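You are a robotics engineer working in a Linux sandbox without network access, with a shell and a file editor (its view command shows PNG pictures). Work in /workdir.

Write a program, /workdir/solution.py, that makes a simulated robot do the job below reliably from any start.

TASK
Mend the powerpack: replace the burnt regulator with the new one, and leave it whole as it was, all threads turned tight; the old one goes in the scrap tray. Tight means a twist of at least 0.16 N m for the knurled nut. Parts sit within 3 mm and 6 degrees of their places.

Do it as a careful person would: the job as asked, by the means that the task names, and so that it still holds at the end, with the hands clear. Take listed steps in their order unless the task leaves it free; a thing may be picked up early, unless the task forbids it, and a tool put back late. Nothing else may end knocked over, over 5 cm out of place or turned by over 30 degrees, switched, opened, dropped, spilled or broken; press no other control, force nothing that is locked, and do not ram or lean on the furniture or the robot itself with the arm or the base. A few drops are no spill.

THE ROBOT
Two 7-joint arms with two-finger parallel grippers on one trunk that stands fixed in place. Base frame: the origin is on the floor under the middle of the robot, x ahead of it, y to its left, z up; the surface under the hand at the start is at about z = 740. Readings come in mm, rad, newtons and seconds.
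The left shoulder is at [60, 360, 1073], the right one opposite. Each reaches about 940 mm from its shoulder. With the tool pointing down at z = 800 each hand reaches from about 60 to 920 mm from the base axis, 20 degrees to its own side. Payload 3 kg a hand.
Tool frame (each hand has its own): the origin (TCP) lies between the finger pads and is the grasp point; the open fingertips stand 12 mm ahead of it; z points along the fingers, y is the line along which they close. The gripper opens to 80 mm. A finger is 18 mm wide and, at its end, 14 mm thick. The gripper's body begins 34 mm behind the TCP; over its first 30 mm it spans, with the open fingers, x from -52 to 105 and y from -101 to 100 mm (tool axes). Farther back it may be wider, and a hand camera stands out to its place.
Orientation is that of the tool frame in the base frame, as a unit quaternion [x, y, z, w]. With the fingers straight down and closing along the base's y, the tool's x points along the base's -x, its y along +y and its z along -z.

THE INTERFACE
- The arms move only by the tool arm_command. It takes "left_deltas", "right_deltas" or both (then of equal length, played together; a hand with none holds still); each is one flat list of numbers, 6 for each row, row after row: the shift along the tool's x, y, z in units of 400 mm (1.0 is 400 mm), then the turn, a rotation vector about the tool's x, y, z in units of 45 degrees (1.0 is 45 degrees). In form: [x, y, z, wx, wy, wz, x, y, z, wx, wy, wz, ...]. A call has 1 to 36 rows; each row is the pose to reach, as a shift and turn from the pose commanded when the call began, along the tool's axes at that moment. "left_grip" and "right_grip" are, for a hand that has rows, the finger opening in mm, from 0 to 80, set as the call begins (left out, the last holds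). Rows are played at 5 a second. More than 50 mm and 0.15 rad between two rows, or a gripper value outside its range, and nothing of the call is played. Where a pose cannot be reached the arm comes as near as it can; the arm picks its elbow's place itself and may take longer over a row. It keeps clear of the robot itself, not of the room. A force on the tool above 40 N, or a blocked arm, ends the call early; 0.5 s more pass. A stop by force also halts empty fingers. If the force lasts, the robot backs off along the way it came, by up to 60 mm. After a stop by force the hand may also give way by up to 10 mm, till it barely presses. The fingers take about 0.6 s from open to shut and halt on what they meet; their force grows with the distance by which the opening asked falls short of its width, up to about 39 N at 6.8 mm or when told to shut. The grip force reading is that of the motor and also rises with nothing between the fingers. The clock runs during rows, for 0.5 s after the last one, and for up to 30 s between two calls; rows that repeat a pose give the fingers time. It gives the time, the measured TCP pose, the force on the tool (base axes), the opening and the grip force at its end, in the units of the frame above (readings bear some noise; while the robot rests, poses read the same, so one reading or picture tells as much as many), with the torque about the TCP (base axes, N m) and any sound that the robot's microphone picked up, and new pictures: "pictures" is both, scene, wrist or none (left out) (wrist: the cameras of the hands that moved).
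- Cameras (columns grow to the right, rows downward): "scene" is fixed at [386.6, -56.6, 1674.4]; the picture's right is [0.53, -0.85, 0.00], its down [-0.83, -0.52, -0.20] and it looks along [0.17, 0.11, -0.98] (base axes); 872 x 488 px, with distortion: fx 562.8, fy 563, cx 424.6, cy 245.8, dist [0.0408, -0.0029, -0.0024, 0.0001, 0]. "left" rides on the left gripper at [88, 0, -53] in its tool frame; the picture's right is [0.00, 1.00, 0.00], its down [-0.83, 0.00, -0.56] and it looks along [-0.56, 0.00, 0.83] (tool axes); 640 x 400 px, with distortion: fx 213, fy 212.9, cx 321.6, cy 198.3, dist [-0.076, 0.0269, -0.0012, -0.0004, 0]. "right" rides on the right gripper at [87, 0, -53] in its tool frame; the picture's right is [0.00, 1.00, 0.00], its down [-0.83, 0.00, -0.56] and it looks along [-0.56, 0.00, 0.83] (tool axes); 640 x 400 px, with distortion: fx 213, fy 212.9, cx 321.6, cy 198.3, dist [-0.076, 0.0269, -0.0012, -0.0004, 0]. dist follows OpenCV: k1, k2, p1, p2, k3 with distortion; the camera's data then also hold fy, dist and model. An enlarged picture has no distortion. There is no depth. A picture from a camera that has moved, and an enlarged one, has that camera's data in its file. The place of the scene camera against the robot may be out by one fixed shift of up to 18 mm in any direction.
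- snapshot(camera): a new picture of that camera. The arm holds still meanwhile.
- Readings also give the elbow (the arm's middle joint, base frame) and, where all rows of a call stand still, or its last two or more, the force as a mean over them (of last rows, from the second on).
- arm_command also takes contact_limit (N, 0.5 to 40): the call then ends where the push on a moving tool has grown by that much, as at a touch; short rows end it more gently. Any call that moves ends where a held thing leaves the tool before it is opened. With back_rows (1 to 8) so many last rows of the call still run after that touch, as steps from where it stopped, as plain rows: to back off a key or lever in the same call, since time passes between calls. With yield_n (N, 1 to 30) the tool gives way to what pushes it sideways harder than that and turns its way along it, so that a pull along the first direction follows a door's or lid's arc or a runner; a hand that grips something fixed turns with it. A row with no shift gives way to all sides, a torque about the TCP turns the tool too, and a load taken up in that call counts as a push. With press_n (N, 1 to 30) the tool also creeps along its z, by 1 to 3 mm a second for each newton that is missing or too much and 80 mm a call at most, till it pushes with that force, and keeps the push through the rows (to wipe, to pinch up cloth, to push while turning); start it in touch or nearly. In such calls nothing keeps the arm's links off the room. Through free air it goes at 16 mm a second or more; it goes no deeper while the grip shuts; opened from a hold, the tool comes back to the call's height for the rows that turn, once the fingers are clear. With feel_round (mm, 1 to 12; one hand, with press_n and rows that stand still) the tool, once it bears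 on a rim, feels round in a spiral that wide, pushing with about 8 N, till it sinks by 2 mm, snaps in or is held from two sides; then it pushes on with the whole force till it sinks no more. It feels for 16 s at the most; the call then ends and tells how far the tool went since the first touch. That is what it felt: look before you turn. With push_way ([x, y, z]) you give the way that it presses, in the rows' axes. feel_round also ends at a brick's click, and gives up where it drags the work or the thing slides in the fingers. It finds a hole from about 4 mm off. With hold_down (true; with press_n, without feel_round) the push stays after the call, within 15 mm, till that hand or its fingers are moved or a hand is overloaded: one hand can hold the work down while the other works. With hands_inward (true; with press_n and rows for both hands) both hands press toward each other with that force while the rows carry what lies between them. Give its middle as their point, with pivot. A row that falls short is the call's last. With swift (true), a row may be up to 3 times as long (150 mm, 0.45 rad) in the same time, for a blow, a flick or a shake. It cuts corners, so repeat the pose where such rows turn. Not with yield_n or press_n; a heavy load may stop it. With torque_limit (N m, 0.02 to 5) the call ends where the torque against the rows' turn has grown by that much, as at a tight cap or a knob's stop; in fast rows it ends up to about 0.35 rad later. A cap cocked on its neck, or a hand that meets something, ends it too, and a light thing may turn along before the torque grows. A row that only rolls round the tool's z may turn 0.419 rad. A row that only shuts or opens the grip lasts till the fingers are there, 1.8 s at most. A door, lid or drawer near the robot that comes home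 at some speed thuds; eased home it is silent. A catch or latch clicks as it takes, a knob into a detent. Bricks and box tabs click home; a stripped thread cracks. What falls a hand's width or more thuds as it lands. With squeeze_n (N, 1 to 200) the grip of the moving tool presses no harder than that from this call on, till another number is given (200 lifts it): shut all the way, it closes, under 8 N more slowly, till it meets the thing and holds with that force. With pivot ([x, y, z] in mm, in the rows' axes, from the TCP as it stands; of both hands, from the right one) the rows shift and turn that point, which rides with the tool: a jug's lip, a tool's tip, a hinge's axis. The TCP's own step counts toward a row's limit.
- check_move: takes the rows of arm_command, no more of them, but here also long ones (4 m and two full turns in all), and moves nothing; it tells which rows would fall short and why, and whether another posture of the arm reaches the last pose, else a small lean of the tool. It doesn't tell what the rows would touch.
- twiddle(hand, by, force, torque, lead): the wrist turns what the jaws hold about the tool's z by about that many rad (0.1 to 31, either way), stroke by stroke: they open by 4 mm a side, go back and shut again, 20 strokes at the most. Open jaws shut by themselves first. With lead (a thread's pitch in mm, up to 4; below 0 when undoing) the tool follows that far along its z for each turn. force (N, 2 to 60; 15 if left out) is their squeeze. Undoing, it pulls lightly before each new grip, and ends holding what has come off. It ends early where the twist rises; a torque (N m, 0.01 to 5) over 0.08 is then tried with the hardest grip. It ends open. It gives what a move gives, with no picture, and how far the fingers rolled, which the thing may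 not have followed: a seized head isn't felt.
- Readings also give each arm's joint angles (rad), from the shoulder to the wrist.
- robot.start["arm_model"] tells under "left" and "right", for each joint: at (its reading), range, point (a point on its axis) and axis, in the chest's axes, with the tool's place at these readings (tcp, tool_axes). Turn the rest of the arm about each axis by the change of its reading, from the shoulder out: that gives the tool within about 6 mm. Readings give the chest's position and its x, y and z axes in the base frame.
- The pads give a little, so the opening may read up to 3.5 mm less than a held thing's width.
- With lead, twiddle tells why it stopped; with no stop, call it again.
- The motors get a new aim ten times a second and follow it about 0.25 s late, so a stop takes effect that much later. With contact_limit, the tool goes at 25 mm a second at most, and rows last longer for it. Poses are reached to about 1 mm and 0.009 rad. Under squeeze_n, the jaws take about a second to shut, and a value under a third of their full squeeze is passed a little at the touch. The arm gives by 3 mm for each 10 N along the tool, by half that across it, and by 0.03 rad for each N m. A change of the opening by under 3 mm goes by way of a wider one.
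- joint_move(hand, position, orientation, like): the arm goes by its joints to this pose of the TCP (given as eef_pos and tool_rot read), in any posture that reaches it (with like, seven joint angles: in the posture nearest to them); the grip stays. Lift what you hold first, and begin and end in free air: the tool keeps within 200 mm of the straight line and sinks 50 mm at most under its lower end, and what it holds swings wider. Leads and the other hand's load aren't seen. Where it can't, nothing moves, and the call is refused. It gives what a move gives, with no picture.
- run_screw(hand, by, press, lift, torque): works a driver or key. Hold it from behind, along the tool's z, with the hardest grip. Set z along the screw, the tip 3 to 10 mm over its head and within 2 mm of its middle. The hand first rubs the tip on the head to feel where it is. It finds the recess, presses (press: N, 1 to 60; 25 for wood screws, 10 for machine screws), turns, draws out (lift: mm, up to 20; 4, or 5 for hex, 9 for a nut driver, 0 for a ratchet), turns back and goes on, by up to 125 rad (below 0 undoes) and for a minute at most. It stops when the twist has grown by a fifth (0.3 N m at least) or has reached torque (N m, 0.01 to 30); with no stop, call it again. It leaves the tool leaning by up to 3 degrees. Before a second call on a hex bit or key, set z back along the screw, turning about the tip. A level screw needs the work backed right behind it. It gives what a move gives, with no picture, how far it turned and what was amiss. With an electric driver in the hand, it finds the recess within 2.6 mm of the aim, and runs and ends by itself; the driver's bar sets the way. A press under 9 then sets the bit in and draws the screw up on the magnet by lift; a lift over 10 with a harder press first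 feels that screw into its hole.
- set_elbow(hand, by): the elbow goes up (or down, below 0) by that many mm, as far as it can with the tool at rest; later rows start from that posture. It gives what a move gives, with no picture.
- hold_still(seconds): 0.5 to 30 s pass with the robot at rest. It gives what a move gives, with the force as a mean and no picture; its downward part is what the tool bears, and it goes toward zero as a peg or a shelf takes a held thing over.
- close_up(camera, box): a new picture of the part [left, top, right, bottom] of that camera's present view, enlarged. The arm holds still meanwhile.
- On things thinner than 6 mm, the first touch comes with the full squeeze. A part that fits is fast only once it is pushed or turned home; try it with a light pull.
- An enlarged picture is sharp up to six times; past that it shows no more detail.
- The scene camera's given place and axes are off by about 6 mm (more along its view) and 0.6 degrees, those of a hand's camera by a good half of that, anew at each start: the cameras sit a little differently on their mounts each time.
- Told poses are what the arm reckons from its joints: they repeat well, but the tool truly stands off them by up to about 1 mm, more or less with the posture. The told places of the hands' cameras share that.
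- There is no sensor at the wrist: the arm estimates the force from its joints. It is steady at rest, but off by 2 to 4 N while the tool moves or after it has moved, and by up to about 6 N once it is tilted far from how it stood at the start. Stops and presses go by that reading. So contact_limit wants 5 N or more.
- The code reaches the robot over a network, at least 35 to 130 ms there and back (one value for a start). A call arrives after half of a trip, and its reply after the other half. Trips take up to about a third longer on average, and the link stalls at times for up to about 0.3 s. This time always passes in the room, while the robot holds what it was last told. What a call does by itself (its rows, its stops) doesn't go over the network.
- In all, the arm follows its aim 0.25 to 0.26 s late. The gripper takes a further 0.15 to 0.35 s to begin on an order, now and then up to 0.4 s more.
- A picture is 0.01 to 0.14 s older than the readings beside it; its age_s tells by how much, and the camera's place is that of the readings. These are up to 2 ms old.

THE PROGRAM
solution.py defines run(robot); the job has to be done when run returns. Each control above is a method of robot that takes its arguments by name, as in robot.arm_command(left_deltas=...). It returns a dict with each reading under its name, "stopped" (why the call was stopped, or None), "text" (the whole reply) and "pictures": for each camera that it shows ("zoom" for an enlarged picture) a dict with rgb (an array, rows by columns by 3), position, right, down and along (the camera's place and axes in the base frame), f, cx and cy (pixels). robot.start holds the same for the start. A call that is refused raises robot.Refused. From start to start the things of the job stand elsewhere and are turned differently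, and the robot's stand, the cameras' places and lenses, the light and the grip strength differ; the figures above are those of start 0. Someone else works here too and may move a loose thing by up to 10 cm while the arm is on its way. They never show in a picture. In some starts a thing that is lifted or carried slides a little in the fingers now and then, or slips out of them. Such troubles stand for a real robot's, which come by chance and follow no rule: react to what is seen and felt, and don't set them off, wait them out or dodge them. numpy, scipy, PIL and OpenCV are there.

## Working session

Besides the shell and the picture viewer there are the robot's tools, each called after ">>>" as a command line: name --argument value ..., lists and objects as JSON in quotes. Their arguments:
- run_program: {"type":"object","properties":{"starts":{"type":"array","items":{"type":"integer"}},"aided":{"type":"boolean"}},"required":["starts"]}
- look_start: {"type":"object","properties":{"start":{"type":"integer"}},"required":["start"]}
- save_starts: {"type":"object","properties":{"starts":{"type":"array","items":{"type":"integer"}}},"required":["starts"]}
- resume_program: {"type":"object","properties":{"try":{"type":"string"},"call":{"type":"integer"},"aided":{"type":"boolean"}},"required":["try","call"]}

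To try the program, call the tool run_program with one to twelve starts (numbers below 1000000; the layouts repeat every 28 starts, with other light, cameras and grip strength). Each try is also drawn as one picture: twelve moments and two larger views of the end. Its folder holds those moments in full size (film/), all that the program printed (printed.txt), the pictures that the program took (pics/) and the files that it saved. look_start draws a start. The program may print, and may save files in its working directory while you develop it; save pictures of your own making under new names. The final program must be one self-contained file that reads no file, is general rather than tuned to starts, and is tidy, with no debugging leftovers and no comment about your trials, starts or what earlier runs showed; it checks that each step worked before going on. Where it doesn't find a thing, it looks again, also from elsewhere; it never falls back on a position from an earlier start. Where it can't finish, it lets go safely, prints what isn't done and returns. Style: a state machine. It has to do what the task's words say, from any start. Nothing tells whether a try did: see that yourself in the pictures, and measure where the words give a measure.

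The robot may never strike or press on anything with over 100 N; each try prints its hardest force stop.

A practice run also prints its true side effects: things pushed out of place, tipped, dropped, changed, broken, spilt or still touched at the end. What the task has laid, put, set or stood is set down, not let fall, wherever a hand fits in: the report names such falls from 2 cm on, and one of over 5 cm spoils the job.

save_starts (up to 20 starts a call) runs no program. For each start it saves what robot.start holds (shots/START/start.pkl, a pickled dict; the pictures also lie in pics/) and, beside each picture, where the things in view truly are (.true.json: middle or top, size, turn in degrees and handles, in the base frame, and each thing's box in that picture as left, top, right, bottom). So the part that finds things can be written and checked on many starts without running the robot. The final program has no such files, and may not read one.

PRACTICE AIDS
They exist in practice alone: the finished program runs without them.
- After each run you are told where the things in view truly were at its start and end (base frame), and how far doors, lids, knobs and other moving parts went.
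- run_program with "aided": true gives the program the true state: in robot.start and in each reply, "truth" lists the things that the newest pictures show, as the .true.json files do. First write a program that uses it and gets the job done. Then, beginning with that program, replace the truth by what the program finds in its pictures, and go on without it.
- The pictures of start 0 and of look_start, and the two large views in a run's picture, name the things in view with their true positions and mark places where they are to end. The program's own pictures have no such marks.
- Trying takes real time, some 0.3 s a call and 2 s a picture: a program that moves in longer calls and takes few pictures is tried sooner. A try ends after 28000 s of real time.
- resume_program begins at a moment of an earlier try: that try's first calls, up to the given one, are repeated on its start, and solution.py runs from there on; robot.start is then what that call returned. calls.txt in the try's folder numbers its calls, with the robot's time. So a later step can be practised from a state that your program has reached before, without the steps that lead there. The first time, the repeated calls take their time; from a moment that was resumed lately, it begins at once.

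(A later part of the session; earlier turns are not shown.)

```bash
cd /workdir; sed -n '160,260p' runs/044_start679856/log.txt | cut -c1-200; sed -n '415,445p' runs/044_start679856/log.txt | cut -c1-200
```

```text
 170.3 #134 STROKE -80 undone 4.67 nut [737.0, -87.0, 817.0] 103.0 0 base [725.0, -95.0, 776.0] -145.0
 171.1 #135   r 1 {} [734.1 -87.8 823.7] yaw -162 F [-2.9 -4.5 -3.1] Tz -0.03 gap 23.0 22.5 J[0.3 0.9 0.1 1.4 -0.1 0.9 0.1] E[338 -264 1216]   
 171.9 #136   r 1 {} [734.2 -87.7 823.7] yaw -162 F [-4.2 -4.5 0.2] Tz 0.00 gap 23.0 22.4 J[0.3 0.9 0.1 1.4 -0.1 0.9 0.1] E[338 -264 1216]   
 173.5 #137   r 1 {'right_grip': 32.0} [734.2 -87.8 823.7] yaw -161 F [-0.4 1.3 -1.2] Tz -0.02 gap 32.4 0.2 J[0.3 0.9 0.1 1.4 -0.1 0.9 0.1] E[338 -265 1216]   
 175.0 #138   r 4 {} [734.6 -84.2 823.8] yaw 118 F [-0.6 -0.4 0.4] Tz -0.07 gap 32.4 0.1 J[0.5 0.9 -0.1 1.4 0.2 0.9 1.4] E[324 -229 1214]   
 175.8 #139   r 1 {} [734.5 -84.4 823.6] yaw 118 F [-0.7 -0.4 0.5] Tz -0.04 gap 32.4 0.0 J[0.5 0.9 -0.1 1.4 0.1 0.9 1.4] E[324 -229 1214]   
 177.1 #140   r 1 {'squeeze_n': 25, 'right_grip': 0.0} [734.6 -84.1 823.6] yaw 118 F [-0.5 -0.2 0.0] Tz -0.02 gap 22.6 23.5 J[0.5 0.9 -0.2 1.4 0.1 0.9 1.4] E[324 -228 1214]   
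 178.5 #141   r 4 {} [733.6 -87.9 823.7] yaw -162 F [-8.5 -7.0 1.7] Tz 0.05 gap 22.6 23.0 J[0.3 0.9 0.1 1.4 -0.1 0.9 0.1] E[338 -264 1216]   
 178.5 #141 STROKE -80 undone 4.89 nut [737.0, -87.0, 817.0] -176.0 0 base [726.0, -95.0, 776.0] -145.0
 179.3 #142   r 1 {} [733.7 -87.9 823.7] yaw -162 F [-6.2 -6.3 -2.6] Tz 0.06 gap 22.6 23.1 J[0.3 0.9 0.1 1.4 -0.1 0.9 0.1] E[338 -264 1215]   
 180.1 #143   r 1 {} [733.8 -87.9 823.7] yaw -162 F [-5.3 -5.5 0.9] Tz 0.01 gap 22.6 23.0 J[0.3 0.9 0.1 1.4 -0.1 0.9 0.1] E[338 -264 1215]   
 181.7 #144   r 1 {'right_grip': 32.0} [733.9 -88.0 823.8] yaw -162 F [-1.6 0.1 -0.3] Tz 0.03 gap 32.0 0.0 J[0.3 0.9 0.1 1.4 -0.1 0.9 0.1] E[338 -264 1215]   
 183.1 #145   r 4 {} [734.8 -84.3 823.6] yaw 118 F [0.0 -0.5 -0.3] Tz 0.01 gap 32.0 0.0 J[0.5 0.9 -0.1 1.4 0.2 0.9 1.4] E[324 -229 1214]   
 183.8 #146   r 1 {} [734.8 -84.3 823.7] yaw 118 F [0.3 0.3 -0.2] Tz -0.04 gap 32.0 0.0 J[0.5 0.9 -0.1 1.4 0.1 0.9 1.4] E[324 -229 1214]   
 185.2 #147   r 1 {'squeeze_n': 25, 'right_grip': 0.0} [735.0 -84.1 823.8] yaw 118 F [0.0 2.9 -0.4] Tz -0.07 gap 23.0 22.4 J[0.5 0.9 -0.1 1.4 0.1 0.9 1.4] E[324 -229 1214]   
 186.6 #148   r 4 {} [733.5 -88.1 823.8] yaw -162 F [-8.9 -6.6 2.9] Tz -0.13 gap 23.0 22.3 J[0.3 0.9 0.1 1.4 -0.1 0.9 0.1] E[337 -263 1216]   
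 186.6 #148 STROKE -80 undone 5.11 nut [737.0, -87.0, 818.0] -96.0 0 base [726.0, -95.0, 776.0] -145.0
 187.4 #149   r 1 {} [733.5 -88.1 823.8] yaw -162 F [-7.3 -6.3 -0.7] Tz -0.10 gap 23.0 21.7 J[0.3 0.9 0.1 1.4 -0.1 0.9 0.1] E[337 -263 1216]   
 188.1 #150   r 1 {} [733.6 -88.1 823.8] yaw -162 F [-8.6 -6.4 2.0] Tz -0.10 gap 23.0 22.4 J[0.3 0.9 0.1 1.4 -0.1 0.9 0.1] E[337 -263 1216]   
 189.7 #151   r 1 {'right_grip': 32.0} [733.7 -88.2 823.9] yaw -162 F [-1.0 -0.6 -0.5] Tz -0.05 gap 32.0 0.1 J[0.3 0.9 0.1 1.4 -0.1 0.9 0.1] E[337 -263 1216]   
 191.1 #152   r 4 {} [734.3 -84.1 823.9] yaw 118 F [-0.5 0.5 -0.9] Tz -0.08 gap 32.0 0.1 J[0.5 0.9 -0.2 1.4 0.1 0.9 1.4] E[324 -228 1213]   
 191.9 #153   r 1 {} [734.5 -85.3 824.0] yaw 118 F [-0.7 0.5 -1.4] Tz -0.09 gap 32.0 0.1 J[0.5 0.9 -0.2 1.4 0.1 0.9 1.4] E[324 -229 1214]   
 193.4 #154   r 1 {'squeeze_n': 25, 'right_grip': 0.0} [734.7 -85.1 824.2] yaw 118 F [-1.3 0.4 -1.1] Tz -0.07 gap 23.4 22.6 J[0.5 0.9 -0.2 1.4 0.1 0.9 1.4] E[324 -229 1214]   
 195.0 #155   r 4 {} [734.3 -87.8 824.3] yaw -162 F [-5.5 -5.0 1.6] Tz -0.06 gap 23.4 22.4 J[0.3 0.9 0.1 1.4 -0.1 0.9 0.1] E[337 -263 1216]   
 195.0 #155 STROKE -80 undone 5.33 nut [737.0, -87.0, 818.0] -16.0 0 base [726.0, -95.0, 776.0] -144.0
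 195.8 #156   r 1 {} [734.3 -87.8 824.3] yaw -162 F [-2.8 -4.0 -2.9] Tz -0.02 gap 23.0 21.9 J[0.3 0.9 0.1 1.4 -0.1 0.9 0.1] E[337 -263 1216]   
 196.6 #157   r 1 {} [734.3 -87.8 824.3] yaw -162 F [-5.1 -5.0 1.5] Tz -0.03 gap 23.0 22.4 J[0.3 0.9 0.1 1.4 -0.1 0.9 0.1] E[337 -263 1216]   
 198.2 #158   r 1 {'right_grip': 32.0} [734.4 -87.8 824.3] yaw -162 F [-0.1 0.9 -0.6] Tz -0.01 gap 32.4 0.2 J[0.3 0.9 0.1 1.4 -0.1 0.9 0.1] E[337 -264 1216]   
 199.6 #159   r 4 {} [734.7 -85.1 824.2] yaw 118 F [-1.5 0.1 -1.1] Tz -0.01 gap 32.4 0.0 J[0.5 0.9 -0.2 1.4 0.1 0.9 1.4] E[324 -228 1214]   
 200.3 #160   r 1 {} [734.7 -84.9 824.5] yaw 118 F [-1.7 0.5 -0.8] Tz -0.02 gap 32.4 0.0 J[0.5 0.9 -0.2 1.4 0.1 0.9 1.4] E[324 -228 1214]   
 201.7 #161   r 1 {'squeeze_n': 25, 'right_grip': 0.0} [735.0 -84.1 824.7] yaw 118 F [-1.5 0.8 -0.6] Tz 0.01 gap 22.6 22.9 J[0.5 0.9 -0.1 1.4 0.2 0.9 1.4] E[324 -229 1214]   
 203.1 #162   r 4 {} [734.0 -88.0 824.8] yaw -162 F [-6.2 -7.5 1.9] Tz -0.13 gap 22.6 23.1 J[0.3 0.9 0.1 1.4 -0.1 0.9 0.1] E[337 -264 1216]   
 203.1 #162 STROKE -80 undone 5.56 nut [738.0, -87.0, 818.0] 64.0 0 base [726.0, -95.0, 776.0] -144.0
 203.8 #163   r 1 {} [734.0 -88.0 824.8] yaw -162 F [-2.0 -6.0 -2.1] Tz -0.10 gap 22.6 22.8 J[0.3 0.9 0.1 1.4 -0.1 0.9 0.1] E[337 -264 1216]   
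 204.6 #164   r 1 {} [734.0 -88.0 824.8] yaw -162 F [-3.5 -6.7 1.2] Tz -0.10 gap 22.6 22.7 J[0.3 0.9 0.1 1.4 -0.1 0.9 0.1] E[337 -264 1216]   
 206.2 #165   r 1 {'right_grip': 32.0} [734.1 -88.1 824.8] yaw -162 F [0.5 -1.1 0.0] Tz -0.10 gap 32.0 0.0 J[0.3 0.9 0.1 1.4 -0.1 0.9 0.1] E[337 -264 1216]   
 207.6 #166   r 4 {} [734.5 -84.0 824.7] yaw 118 F [-0.7 0.8 -2.2] Tz -0.06 gap 32.0 0.0 J[0.5 0.9 -0.2 1.4 0.2 0.9 1.4] E[323 -229 1215]   
 208.3 #167   r 1 {} [734.7 -84.2 825.0] yaw 118 F [-0.8 0.8 -2.0] Tz -0.06 gap 32.0 0.0 J[0.5 0.9 -0.2 1.4 0.2 0.9 1.4] E[323 -229 1215]   
 209.7 #168   r 1 {'squeeze_n': 25, 'right_grip': 0.0} [735.0 -84.0 825.2] yaw 118 F [-1.0 3.4 -1.8] Tz -0.05 gap 23.0 22.1 J[0.5 0.9 -0.2 1.4 0.2 0.9 1.4] E[323 -229 1215]   
 211.1 #169   r 4 {} [733.4 -88.1 825.1] yaw -162 F [-7.4 -4.9 2.4] Tz -0.03 gap 23.0 22.6 J[0.3 0.9 0.1 1.4 -0.1 0.9 0.1] E[337 -263 1217]   
 211.1 #169 STROKE -80 undone 5.78 nut [737.0, -87.0, 818.0] 145.0 0 base [726.0, -95.0, 776.0] -144.0
 211.9 #170   r 1 {} [733.5 -88.2 825.1] yaw -162 F [-6.2 -3.5 -1.3] Tz -0.03 gap 23.0 21.7 J[0.3 0.9 0.1 1.4 -0.1 0.9 0.1] E[337 -263 1217]   
 212.6 #171   r 1 {} [733.5 -88.1 825.1] yaw -162 F [-8.0 -4.6 2.4] Tz -0.06 gap 23.0 22.8 J[0.3 0.9 0.1 1.4 -0.1 0.9 0.1] E[337 -263 1216]   
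 214.2 #172   r 1 {'right_grip': 32.0} [733.6 -88.2 825.1] yaw -162 F [-0.7 1.0 -0.6] Tz -0.01 gap 32.0 0.1 J[0.3 0.9 0.1 1.4 -0.1 0.9 0.1] E[337 -264 1217]   
 215.6 #173   r 4 {} [734.9 -84.3 824.4] yaw 118 F [-0.6 0.9 -1.0] Tz -0.05 gap 32.0 0.1 J[0.5 0.9 -0.2 1.4 0.2 0.9 1.4] E[323 -228 1214]   
 216.4 #174   r 1 {} [735.0 -84.4 824.7] yaw 118 F [-0.6 0.9 -0.8] Tz -0.09 gap 32.0 0.0 J[0.5 0.9 -0.2 1.4 0.2 0.9 1.4] E[323 -228 1214]   
 217.7 #175   r 1 {'squeeze_n': 25, 'right_grip': 0.0} [735.2 -84.3 824.8] yaw 118 F [-0.6 1.0 -0.8] Tz -0.08 gap 23.4 22.5 J[0.5 0.9 -0.2 1.4 0.2 0.9 1.4] E[324 -228 1214]   
 219.1 #176   r 4 {} [734.1 -87.7 824.8] yaw -162 F [-5.8 -5.5 0.6] Tz -0.05 gap 23.4 22.5 J[0.3 0.9 0.1 1.4 -0.1 0.9 0.1] E[338 -263 1215]   
 219.1 #176 STROKE -80 undone 6.00 nut [737.0, -87.0, 818.0] -134.0 0 base [726.0, -95.0, 776.0] -144.0
 219.9 #177   r 1 {} [733.9 -87.5 825.4] yaw -162 F [-4.1 -5.3 -1.5] Tz -0.05 gap 23.4 22.3 J[0.3 0.9 0.1 1.4 -0.1 0.9 0.1] E[337 -263 1216]   
 220.7 #178   r 1 {} [733.9 -87.5 825.1] yaw -162 F [-5.1 -5.8 0.4] Tz -0.04 gap 23.4 21.9 J[0.3 0.9 0.1 1.4 -0.1 0.9 0.1] E[337 -263 1216]   
 222.2 #179   r 1 {'right_grip': 32.0} [734.0 -87.7 825.1] yaw -162 F [-1.6 -0.3 -0.5] Tz -0.02 gap 32.4 0.0 J[0.3 0.9 0.1 1.4 -0.1 0.9 0.1] E[337 -263 1216]   
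 223.6 #180   r 4 {} [735.0 -84.4 825.3] yaw 118 F [0.4 0.2 -0.6] Tz 0.00 gap 32.4 0.1 J[0.5 0.9 -0.2 1.4 0.2 0.9 1.4] E[323 -228 1214]   
 224.4 #181   r 1 {} [735.0 -84.5 824.8] yaw 118 F [0.4 0.2 -0.3] Tz -0.02 gap 32.4 0.1 J[0.5 0.9 -0.2 1.4 0.2 0.9 1.4] E[324 -229 1214]   
 226.0 #182   r 1 {'squeeze_n': 25, 'right_grip': 0.0} [735.1 -84.5 824.8] yaw 118 F [0.4 0.2 -0.3] Tz -0.02 gap 22.6 23.2 J[0.5 0.9 -0.2 1.4 0.2 0.9 1.4] E[324 -229 1214]   
 227.4 #183   r 4 {} [734.0 -87.7 824.6] yaw -162 F [-4.0 -4.4 -1.6] Tz -0.10 gap 22.6 22.9 J[0.3 0.9 0.1 1.4 -0.1 0.9 0.1] E[337 -263 1216]   
 227.4 #183 STROKE -80 undone 6.22 nut [737.0, -87.0, 819.0] -54.0 0 base [726.0, -95.0, 776.0] -144.0
 228.2 #184   r 1 {} [734.1 -87.8 825.6] yaw -162 F [-3.3 -4.6 -2.3] Tz -0.13 gap 22.6 23.3 J[0.3 0.9 0.1 1.4 -0.1 0.9 0.1] E[337 -263 1216]   
 229.0 #185   r 1 {} [734.0 -87.6 824.6] yaw -162 F [-4.8 -5.0 -0.6] Tz -0.12 gap 22.6 23.1 J[0.3 0.9 0.1 1.4 -0.1 0.9 0.1] E[337 -263 1216]   
 230.6 #186   r 1 {'right_grip': 32.0} [734.1 -87.8 824.8] yaw -161 F [-0.3 0.6 -1.4] Tz -0.14 gap 32.0 0.2 J[0.3 0.9 0.1 1.4 -0.1 0.9 0.1] E[337 -263 1216]   
 232.1 #187   r 4 {} [734.5 -84.3 825.2] yaw 118 F [-0.5 0.4 -0.7] Tz 0.03 gap 32.0 0.2 J[0.5 0.9 -0.2 1.4 0.2 0.9 1.4] E[323 -228 1215]   
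 232.8 #188   r 1 {} [734.5 -84.6 825.0] yaw 118 F [-0.5 0.2 -0.5] Tz 0.05 gap 32.0 0.0 J[0.5 0.9 -0.2 1.4 0.2 0.9 1.4] E[323 -228 1215]   
 234.2 #189   r 1 {'squeeze_n': 25, 'right_grip': 0.0} [734.6 -84.4 825.2] yaw 118 F [-0.6 0.0 -0.3] Tz 0.04 gap 23.0 21.9 J[0.5 0.9 -0.2 1.4 0.2 0.9 1.4] E[323 -228 1215]   
 235.6 #190   r 4 {} [734.9 -87.3 824.8] yaw -161 F [-5.8 -5.3 -0.1] Tz -0.14 gap 22.6 21.0 J[0.3 0.9 0.1 1.4 -0.1 0.9 0.1] E[337 -263 1216]   
 235.6 #190 STROKE -80 undone 6.44 nut [737.0, -87.0, 818.0] 32.0 0 base [726.0, -95.0, 776.0] -144.0
 236.6 #191   r 1 {} [734.7 -87.4 825.7] yaw -161 F [-4.7 -4.9 -2.6] Tz -0.14 gap 22.6 21.0 J[0.3 0.9 0.1 1.4 -0.1 0.9 0.1] E[337 -263 1216]   
 237.3 #192   r 1 {} [734.8 -87.5 825.5] yaw -161 F [-5.5 -5.2 -0.9] Tz -0.13 gap 22.6 21.2 J[0.3 0.9 0.1 1.4 -0.1 0.9 0.1] E[337 -263 1216]   
 238.9 #193   r 1 {'right_grip': 32.0} [734.9 -87.6 825.6] yaw -161 F [-1.9 0.1 -1.5] Tz -0.11 gap 32.0 0.0 J[0.3 0.9 0.1 1.4 -0.1 0.9 0.1] E[337 -263 1216]   
 240.3 #194   r 4 {} [734.9 -84.2 825.8] yaw 118 F [0.9 0.2 0.1] Tz 0.00 gap 32.0 0.0 J[0.5 0.9 -0.2 1.4 0.2 0.9 1.4] E[323 -228 1215]   
 241.1 #195   r 1 {} [734.8 -84.7 825.7] yaw 118 F [0.7 0.4 -0.2] Tz -0.02 gap 32.0 0.0 J[0.5 0.9 -0.2 1.4 0.2 0.9 1.4] E[323 -229 1215]   
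 242.4 #196   r 1 {'squeeze_n': 25, 'right_grip': 0.0} [734.8 -84.5 825.6] yaw 118 F [0.5 0.4 -0.2] Tz -0.03 gap 23.0 22.7 J[0.5 0.9 -0.2 1.4 0.2 0.9 1.4] E[323 -229 1215]   
 243.8 #197   r 4 {} [733.8 -87.6 825.6] yaw -161 F [-4.3 -4.6 1.8] Tz 0.00 gap 23.0 23.1 J[0.3 0.9 0.1 1.4 -0.1 0.9 0.1] E[337 -263 1217]   
 243.8 #197 STROKE -80 undone 6.67 nut [737.0, -87.0, 819.0] 112.0 0 base [726.0, -95.0, 776.0] -144.0
 244.6 #198   r 1 {} [733.7 -87.7 826.2] yaw -161 F [-2.5 -5.2 -1.0] Tz -0.04 gap 23.0 22.5 J[0.3 0.9 0.1 1.4 -0.1 0.9 0.1] E[336 -262 1217]   
 245.4 #199   r 1 {} [733.9 -87.7 825.7] yaw -161 F [-4.2 -5.7 1.9] Tz -0.05 gap 23.4 22.8 J[0.3 0.9 0.1 1.4 -0.1 0.9 0.1] E[337 -262 1216]   
 246.9 #200   r 1 {'right_grip': 32.0} [734.0 -87.8 825.8] yaw -161 F [0.5 0.4 -0.4] Tz -0.02 gap 32.4 0.1 J[0.3 0.9 0.1 1.4 -0.1 0.9 0.1] E[337 -262 1217]   
 248.3 #201   r 4 {} [734.6 -84.8 825.6] yaw 118 F [-1.4 -0.5 -0.3] Tz 0.05 gap 32.4 0.0 J[0.5 0.9 -0.2 1.4 0.2 0.9 1.4] E[323 -228 1215]   
 249.1 #202   r 1 {} [734.7 -85.0 825.5] yaw 118 F [-1.3 -0.4 -0.1] Tz 0.04 gap 32.4 0.0 J[0.5 0.9 -0.2 1.4 0.2 0.9 1.4] E[323 -229 1215]   
 250.5 #203   r 1 {'squeeze_n': 25, 'right_grip': 0.0} [734.7 -84.7 825.8] yaw 118 F [-0.8 -0.7 -0.2] Tz 0.00 gap 23.0 22.0 J[0.5 0.9 -0.2 1.4 0.2 0.9 1.4] E[323 -229 1215]   
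 252.0 #204   r 4 {} [734.0 -87.5 825.5] yaw -161 F [-5.3 -6.5 0.1] Tz -0.10 gap 23.0 21.8 J[0.3 0.9 0.1 1.4 -0.1 0.9 0.1] E[337 -263 1216]   
 252.0 #204 STROKE -80 undone 6.89 nut [737.0, -87.0, 818.0] -166.0 0 base [726.0, -95.0, 776.0] -144.0
 252.8 #205   r 1 {} [734.1 -87.4 826.2] yaw -161 F [-4.7 -6.1 -2.7] Tz -0.13 gap 23.0 22.4 J[0.3 0.9 0.1 1.4 -0.1 0.9 0.1] E[336 -263 1217]   
 253.5 #206   r 1 {} [734.1 -87.7 825.4] yaw -161 F [-5.7 -7.0 -0.1] Tz -0.11 gap 23.0 22.5 J[0.3 0.9 0.1 1.4 -0.1 0.9 0.1] E[337 -263 1217]   
 255.1 #207   r 1 {'right_grip': 32.0} [734.2 -87.8 825.5] yaw -161 F [-1.3 -0.7 -0.8] Tz -0.04 gap 32.4 0.0 J[0.3 0.9 0.1 1.4 -0.1 0.9 0.1] E[337 -263 1217]   
 256.5 #208   r 4 {} [734.6 -84.7 826.2] yaw 118 F [-0.6 1.5 -0.6] Tz -0.06 gap 32.4 0.0 J[0.5 0.9 -0.2 1.4 0.2 0.9 1.4] E[323 -228 1215]   
 257.3 #209   r 1 {} [734.4 -84.5 825.9] yaw 118 F [-0.6 1.4 -0.4] Tz -0.08 gap 32.4 0.0 J[0.5 0.9 -0.2 1.4 0.1 0.9 1.4] E[323 -228 1215]   
 258.7 #210   r 1 {'squeeze_n': 25, 'right_grip': 0.0} [734.5 -84.4 826.0] yaw 118 F [-0.5 1.8 -0.3] Tz -0.07 gap 22.6 23.1 J[0.5 0.9 -0.2 1.4 0.2 0.9 1.4] E[323 -228 1215]   
 260.1 #211   r 4 {} [733.8 -87.5 825.5] yaw -162 F [-4.0 -5.4 -0.1] Tz -0.04 gap 22.6 22.5 J[0.3 0.9 0.1 1.4 -0.1 0.9 0.1] E[337 -263 1217]   
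 260.1 #211 STROKE -80 undone 7.11 nut [737.0, -87.0, 819.0] -85.0 0 base [726.0, -95.0, 776.0] -144.0
 260.8 #212   r 1 {} [733.7 -87.8 826.6] yaw -161 F [-3.1 -5.7 -2.2] Tz -0.06 gap 22.6 23.5 J[0.3 0.9 0.1 1.4 -0.1 0.9 0.1] E[337 -263 1217]   
 261.6 #213   r 1 {} [733.6 -87.8 825.7] yaw -161 F [-4.4 -5.9 -0.3] Tz -0.06 gap 22.6 23.0 J[0.3 0.9 0.1 1.4 -0.1 0.9 0.1] E[337 -263 1217]   
 263.2 #214   r 1 {'right_grip': 32.0} [733.6 -87.9 825.7] yaw -161 F [-0.7 -0.1 -1.2] Tz -0.05 gap 32.0 0.0 J[0.3 0.9 0.1 1.4 -0.1 0.9 0.1] E[337 -263 1217]   
 264.7 #215   r 4 {} [734.7 -84.9 826.7] yaw 118 F [0.1 -0.1 -1.0] Tz -0.07 gap 32.0 0.1 J[0.5 0.9 -0.2 1.4 0.2 0.9 1.4] E[323 -228 1215]   
 265.5 #216   r 1 {} [734.6 -84.7 826.5] yaw 118 F [0.0 0.1 -1.2] Tz -0.05 gap 32.0 0.1 J[0.5 0.9 -0.2 1.4 0.2 0.9 1.4] E[323 -228 1215]   
 266.9 #217   r 1 {'squeeze_n': 25, 'right_grip': 0.0} [734.6 -84.6 826.5] yaw 118 F [0.0 0.2 -1.0] Tz -0.05 gap 23.0 22.5 J[0.5 0.9 -0.2 1.4 0.2 0.9 1.4] E[323 -228 1215]   
 268.3 #218   r 4 {} [734.3 -87.3 826.2] yaw -162 F [-4.8 -5.8 0.7] Tz -0.04 gap 22.6 22.6 J[0.3 0.9 0.1 1.4 -0.1 0.9 0.1] E[337 -262 1216]   
 268.3 #218 STROKE -80 undone 7.33 nut [737.0, -86.0, 819.0] 1.0 0 base [726.0, -95.0, 776.0] -144.0
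 269.1 #219   r 1 {} [734.5 -87.3 826.7] yaw -162 F [-2.8 -5.0 -1.9] Tz -0.05 gap 22.6 22.6 J[0.3 0.9 0.1 1.4 -0.1 0.9 0.1] E[336 -262 1217]   
 269.8 #220   r 1 {} [734.5 -87.3 826.5] yaw -162 F [-3.8 -5.6 0.1] Tz -0.03 gap 22.6 22.3 J[0.3 0.9 0.1 1.4 -0.1 0.9 0.1] E[337 -262 1217]   
 271.7 #221   r 1 {'right_grip': 32.0} [734.6 -87.4 826.4] yaw -162 F [-0.5 0.6 -0.8] Tz 0.00 gap 32.0 0.1 J[0.3 0.9 0.1 1.4 -0.1 0.9 0.1] E[336 -262 1217]   
 273.1 #222   r 4 {} [735.1 -83.8 825.9] yaw 118 F [0.1 -0.6 -0.7] Tz -0.12 gap 32.0 0.0 J[0.5 0.9 -0.2 1.4 0.2 0.9 1.4] E[323 -228 1215]   
 432.3 #358   r 4 {} [733.8 -87.6 830.1] yaw -161 F [-5.1 -5.1 1.0] Tz -0.10 gap 22.6 22.1 J[0.3 0.9 0.1 1.4 -0.1 0.9 0.1] E[335 -263 1219]   
 432.3 #358 STROKE -80 undone 11.78 nut [737.0, -86.0, 819.0] -177.0 0 base [726.0, -95.0, 776.0] -144.0
 433.1 #359   r 1 {} [733.9 -87.5 830.8] yaw -161 F [-3.7 -4.6 -1.8] Tz -0.13 gap 22.6 22.5 J[0.3 0.8 0.1 1.4 -0.1 0.9 0.1] E[335 -263 1220]   
 433.8 #360   r 1 {} [734.0 -87.5 830.5] yaw -161 F [-4.5 -5.2 0.1] Tz -0.14 gap 22.6 22.8 J[0.3 0.9 0.1 1.4 -0.1 0.9 0.1] E[335 -263 1220]   
 435.4 #361   r 1 {'right_grip': 32.0} [734.0 -87.6 830.5] yaw -161 F [-0.3 0.9 -0.6] Tz -0.15 gap 32.4 0.1 J[0.3 0.8 0.1 1.4 -0.1 0.9 0.1] E[335 -263 1220]   
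 436.8 #362   r 4 {} [734.7 -84.3 830.6] yaw 118 F [0.7 0.0 -2.0] Tz -0.04 gap 32.4 0.0 J[0.5 0.9 -0.2 1.4 0.2 0.9 1.4] E[322 -229 1217]   
 437.6 #363   r 1 {} [734.9 -84.8 830.4] yaw 118 F [0.5 -0.3 -1.8] Tz -0.02 gap 32.4 0.0 J[0.5 0.9 -0.2 1.4 0.2 0.9 1.4] E[322 -229 1217]   
 438.9 #364   r 1 {'squeeze_n': 25, 'right_grip': 0.0} [734.9 -84.7 830.4] yaw 118 F [0.3 -0.4 -1.6] Tz -0.01 gap 23.0 22.5 J[0.5 0.9 -0.2 1.4 0.2 0.9 1.4] E[322 -229 1217]   
 440.3 #365   r 4 {} [733.9 -87.6 830.3] yaw -162 F [-2.9 -2.8 -1.0] Tz -0.06 gap 23.0 23.3 J[0.3 0.9 0.1 1.4 -0.1 0.9 0.1] E[335 -263 1219]   
 440.3 #365 STROKE -80 undone 12.00 nut [737.0, -86.0, 819.0] -96.0 0 base [726.0, -95.0, 776.0] -144.0
 441.1 #366   r 1 {} [734.0 -87.0 831.6] yaw -162 F [-3.2 -4.0 -1.2] Tz -0.06 gap 23.0 23.1 J[0.3 0.8 0.1 1.4 -0.1 0.9 0.1] E[335 -263 1220]   
 441.8 #367   r 1 {'squeeze_n': 25, 'right_grip': 0.0} [734.0 -87.0 831.8] yaw -162 F [-3.2 -4.0 -1.2] Tz -0.07 gap 23.0 23.0 J[0.3 0.8 0.1 1.4 -0.1 0.9 0.1] E[335 -263 1220]   
 443.0 #368   r 3 {'contact_limit': 12} [734.9 -84.7 844.2] yaw -162 F [-0.2 1.2 -1.9] Tz -0.15 gap 23.0 23.0 J[0.3 0.8 0.1 1.4 -0.1 0.9 0.1] E[332 -264 1225]   
 443.8 #369   r 1 {} [734.9 -84.8 849.1] yaw -162 F [-0.5 1.6 -1.4] Tz -0.07 gap 23.0 23.2 J[0.3 0.8 0.1 1.4 -0.1 0.9 0.1] E[331 -264 1228]   
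 443.8 #370 load knurled nut share 0.74/42 step [0.3 0.0 5.3] [-0.0 -1.1 -0.0] ERR [-3.4 -0.8 -0.6] yaw 0.0 tilt 0.8/0
 443.8 #370 plan cover right turn 0 lean 0 skew 0 cost 3  [535 -107 740]
 444.9 #371   r 1 {} [734.8 -84.8 854.8] yaw -162 F [-1.3 1.4 -1.2] Tz -0.10 gap 23.0 22.8 J[0.3 0.8 0.1 1.4 -0.1 0.9 0.1] E[330 -264 1230]   
 446.6 #372   r 6 {} [611.1 41.1 854.4] yaw -149 F [0.3 0.4 -1.7] Tz -0.04 gap 23.0 23.2 J[0.5 0.7 0.2 1.7 -0.2 0.8 0.2] E[285 -227 1269]   
 447.4 #373   r 1 {} [590.9 61.9 854.8] yaw -147 F [1.2 -1.5 -2.1] Tz 0.00 gap 23.0 23.2 J[0.5 0.7 0.2 1.7 -0.2 0.8 0.2] E[278 -221 1272]   
 447.4 #374 load knurled nut share 0.74/42 step [0.0 -0.0 -0.0] [-0.0 -0.1 0.0] ERR [-2.2 -2.1 0.1] yaw 0.0 tilt 0.4/1
 451.9 #375   r 19 {'contact_limit': 8} [590.1 63.2 766.1] yaw -147 F [0.0 -0.2 -0.1] Tz 0.00 gap 23.0 23.5 J[0.5 0.8 0.1 1.7 -0.2 0.6 0.2] E[302 -202 1225]   
 451.9 #376 load knurled nut share 0.76/42 step [-0.0 -0.0 0.0] [-0.0 -0.0 0.0] ERR [-2.8 -1.8 -0.6] yaw 0.0 tilt 0.3/1
 454.5 #377   r 8 {'contact_limit': 6} [590.5 63.3 759.2] yaw -147 F [-1.0 -0.9 -0.2] Tz 0.01 gap 23.0 23.1 J[0.5 0.8 0.1 1.7 -0.2 0.6 0.2] E[304 -200 1221]  STOP stopped in row 8 (right hand): the fo
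 454.5 #377 lower knurled nut height -0.5 off [-0.1 -0.5 -0.5 0.3 0.0 -0.1]
 455.6 #378   r 1 {'right_grip': 32.0} [590.7 62.8 759.1] yaw -147 F [-1.1 -1.1 -0.2] Tz 0.01 gap 32.0 0.1 J[0.5 0.8 0.2 1.7 -0.2 0.6 0.2] E[304 -202 1221]   
 457.1 #379   r 3 {'contact_limit': 10} [590.6 62.3 780.8] yaw -147 F [-1.0 0.2 -1.9] Tz 0.01 gap 32.0 0.0 J[0.5 0.8 0.2 1.7 -0.2 0.6 0.2] E[299 -206 1235]   
 458.3 #380   r 3 {} [590.0 62.9 847.1] yaw -147 F [0.0 0.1 -1.3] Tz -0.08 gap 32.0 0.0 J[0.5 0.7 0.2 1.7 -0.2 0.7 0.2] E[280 -220 1270]   
 458.3 #381 glance knurled nut share 0.83/46  m17 step [0.8 0.6 -0.2] -0.0 ERR [-2.5 -1.6 -0.2] yaw 0.0 tilt 0.0/0  
 458.3 #381 ===== LIFT_COVER turns 6.00 real 773
 458.3 #381 plan cover right turn 0 lean 0 skew 0 cost 3  [535 -107 740]
 460.6 #382   r 7 {'right_grip': 49.0} [684.3 -116.4 889.0] yaw -147 F [-0.4 0.9 -1.0] Tz -0.08 gap 48.8 0.0 J[0.2 0.6 0.2 1.7 -0.1 0.8 -0.1] E[293 -291 1291]   
```

```bash
cd /workdir; grep -n "def \|^class " dev/src/70_job.py dev/src/60_crew.py dev/src/40_arm.py; wc -l dev/src/*.py
```

```text
dev/src/70_job.py:11:class State(Enum):
dev/src/70_job.py:28:    def onward(self):
dev/src/70_job.py:34:class Job(Crew):
dev/src/70_job.py:37:    def survey(self):
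dev/src/70_job.py:50:    def make_room(self):
dev/src/70_job.py:55:    def undo_nut(self):
dev/src/70_job.py:75:    def lift_cover(self):
dev/src/70_job.py:78:    def lift_sink(self):
dev/src/70_job.py:81:    def scrap_old(self):
dev/src/70_job.py:99:    def fit_new(self):
dev/src/70_job.py:102:    def fit_sink(self):
dev/src/70_job.py:105:    def fit_cover(self):
dev/src/70_job.py:108:    def start_nut(self):
dev/src/70_job.py:120:        def takes_thread():
dev/src/70_job.py:131:    def tighten_nut(self):
dev/src/70_job.py:141:    def put_back(self):
dev/src/70_job.py:147:    def withdraw(self):
dev/src/70_job.py:152:    def left_to_do(self, state):
dev/src/70_job.py:159:    def lay_aside(self, part, spots):
dev/src/70_job.py:164:    def fit(self, part):
dev/src/70_job.py:180:    def strokes(self):
dev/src/70_job.py:186:    def reach_for_nut(self, undoing):
dev/src/70_job.py:194:    def stroke(self, arm, angle, squeeze, turn, torque=None):
dev/src/70_job.py:203:    def swing_back(self, arm, angle):
dev/src/70_job.py:212:    def nut_is_free(arm):
dev/src/70_job.py:221:    def twist_home(self, arm, sweep):
dev/src/70_job.py:238:def run(robot):
dev/src/60_crew.py:21:class Crew:
dev/src/60_crew.py:24:    def __init__(self, robot):
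dev/src/60_crew.py:33:    def must(arm, arrived, doing):
dev/src/60_crew.py:38:    def above(arm, tool):
dev/src/60_crew.py:42:    def hover(self, arm, tool):
dev/src/60_crew.py:45:    def fly(self, arm, goal, grip=None):
dev/src/60_crew.py:62:    def mind_elbow(self, arm):
dev/src/60_crew.py:68:    def park(self, arm):
dev/src/60_crew.py:73:    def travel(self, arm, goal, grip=None):
dev/src/60_crew.py:86:    def overview(self):
dev/src/60_crew.py:91:    def glance(self, arm, thing, pose, doubt):
dev/src/60_crew.py:97:    def examine(self, arm, thing, pose):
dev/src/60_crew.py:104:    def spot(self, views, thing):
dev/src/60_crew.py:120:    def find(self, thing, views=None):
dev/src/60_crew.py:137:    def locate(self, thing):
dev/src/60_crew.py:151:    def review(self):
dev/src/60_crew.py:157:    def watch(self, arm, thing, doubt):
dev/src/60_crew.py:166:    def check_load(self, arm):
dev/src/60_crew.py:183:    def reach_for(self, thing, grasp):
dev/src/60_crew.py:200:    def grip(arm, thing, width, squeeze):
dev/src/60_crew.py:205:    def take(self, thing, grasp):
dev/src/60_crew.py:219:    def fetch(self, thing, spots, suits):
dev/src/60_crew.py:238:    def release(self, arm):
dev/src/60_crew.py:246:    def let_go(self):
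dev/src/60_crew.py:262:    def descend(self, arm, goal, height):
dev/src/60_crew.py:271:    def touch_down(arm, goal, height, push):
dev/src/60_crew.py:281:    def set_down(self, arm, goal):
dev/src/60_crew.py:294:    def lay(self, arm, goal):
dev/src/60_crew.py:300:    def insert(self, arm, goal, caught=lambda: True):
dev/src/60_crew.py:325:    def move_pack(self, goal, within):
dev/src/60_crew.py:344:    def clear_way(self, part):
dev/src/60_crew.py:356:    def make_ready(self, thing):
dev/src/40_arm.py:15:def finger_edges(gap):
dev/src/40_arm.py:19:        def at(x, y, z):
dev/src/40_arm.py:28:def hand_bodies(gap):
dev/src/40_arm.py:39:def hand_points(gap, side):
dev/src/40_arm.py:54:def path(start, end, step, turn=0.14, spin=None):
dev/src/40_arm.py:64:class Arm:
dev/src/40_arm.py:67:    def __init__(self, robot, hand):
dev/src/40_arm.py:85:    def pose(self):
dev/src/40_arm.py:90:    def gap(self):
dev/src/40_arm.py:94:    def elbow(self):
dev/src/40_arm.py:98:    def twisted(self):
dev/src/40_arm.py:103:    def holds(self):
dev/src/40_arm.py:109:    def posture(self, tools):
dev/src/40_arm.py:115:    def bend(self, tools):
dev/src/40_arm.py:126:    def strain(self, tools):
dev/src/40_arm.py:137:    def drawn_in(self, tool, reach):
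dev/src/40_arm.py:142:    def spin_between(self, start, end):
dev/src/40_arm.py:147:    def hull(self, tool, gap):
dev/src/40_arm.py:151:    def bulk(self, tool):
dev/src/40_arm.py:158:    def play(self, poses, grip=None, free=True, **options):
dev/src/40_arm.py:179:    def move(self, goal, step=40.0, **options):
dev/src/40_arm.py:182:    def rise(self, by, step=15.0, **options):
dev/src/40_arm.py:185:    def set_fingers(self, gap, **options):
dev/src/40_arm.py:188:    def roll(self, angle, turn=0.4, **options):
dev/src/40_arm.py:194:    def untwist(self):
dev/src/40_arm.py:204:    def raise_elbow(self):
dev/src/40_arm.py:211:    def calibrate(self):
dev/src/40_arm.py:222:    def view(self, picture, load_hidden=True):
dev/src/40_arm.py:231:    def snapshot(self):
dev/src/40_arm.py:234:    def zoom(self, points):
  136 dev/src/10_geometry.py
  120 dev/src/20_edges.py
  186 dev/src/25_things.py
  182 dev/src/30_view.py
  135 dev/src/35_find.py
  247 dev/src/40_arm.py
  384 dev/src/50_plan.py
  375 dev/src/60_crew.py
  257 dev/src/70_job.py
 2022 total
```

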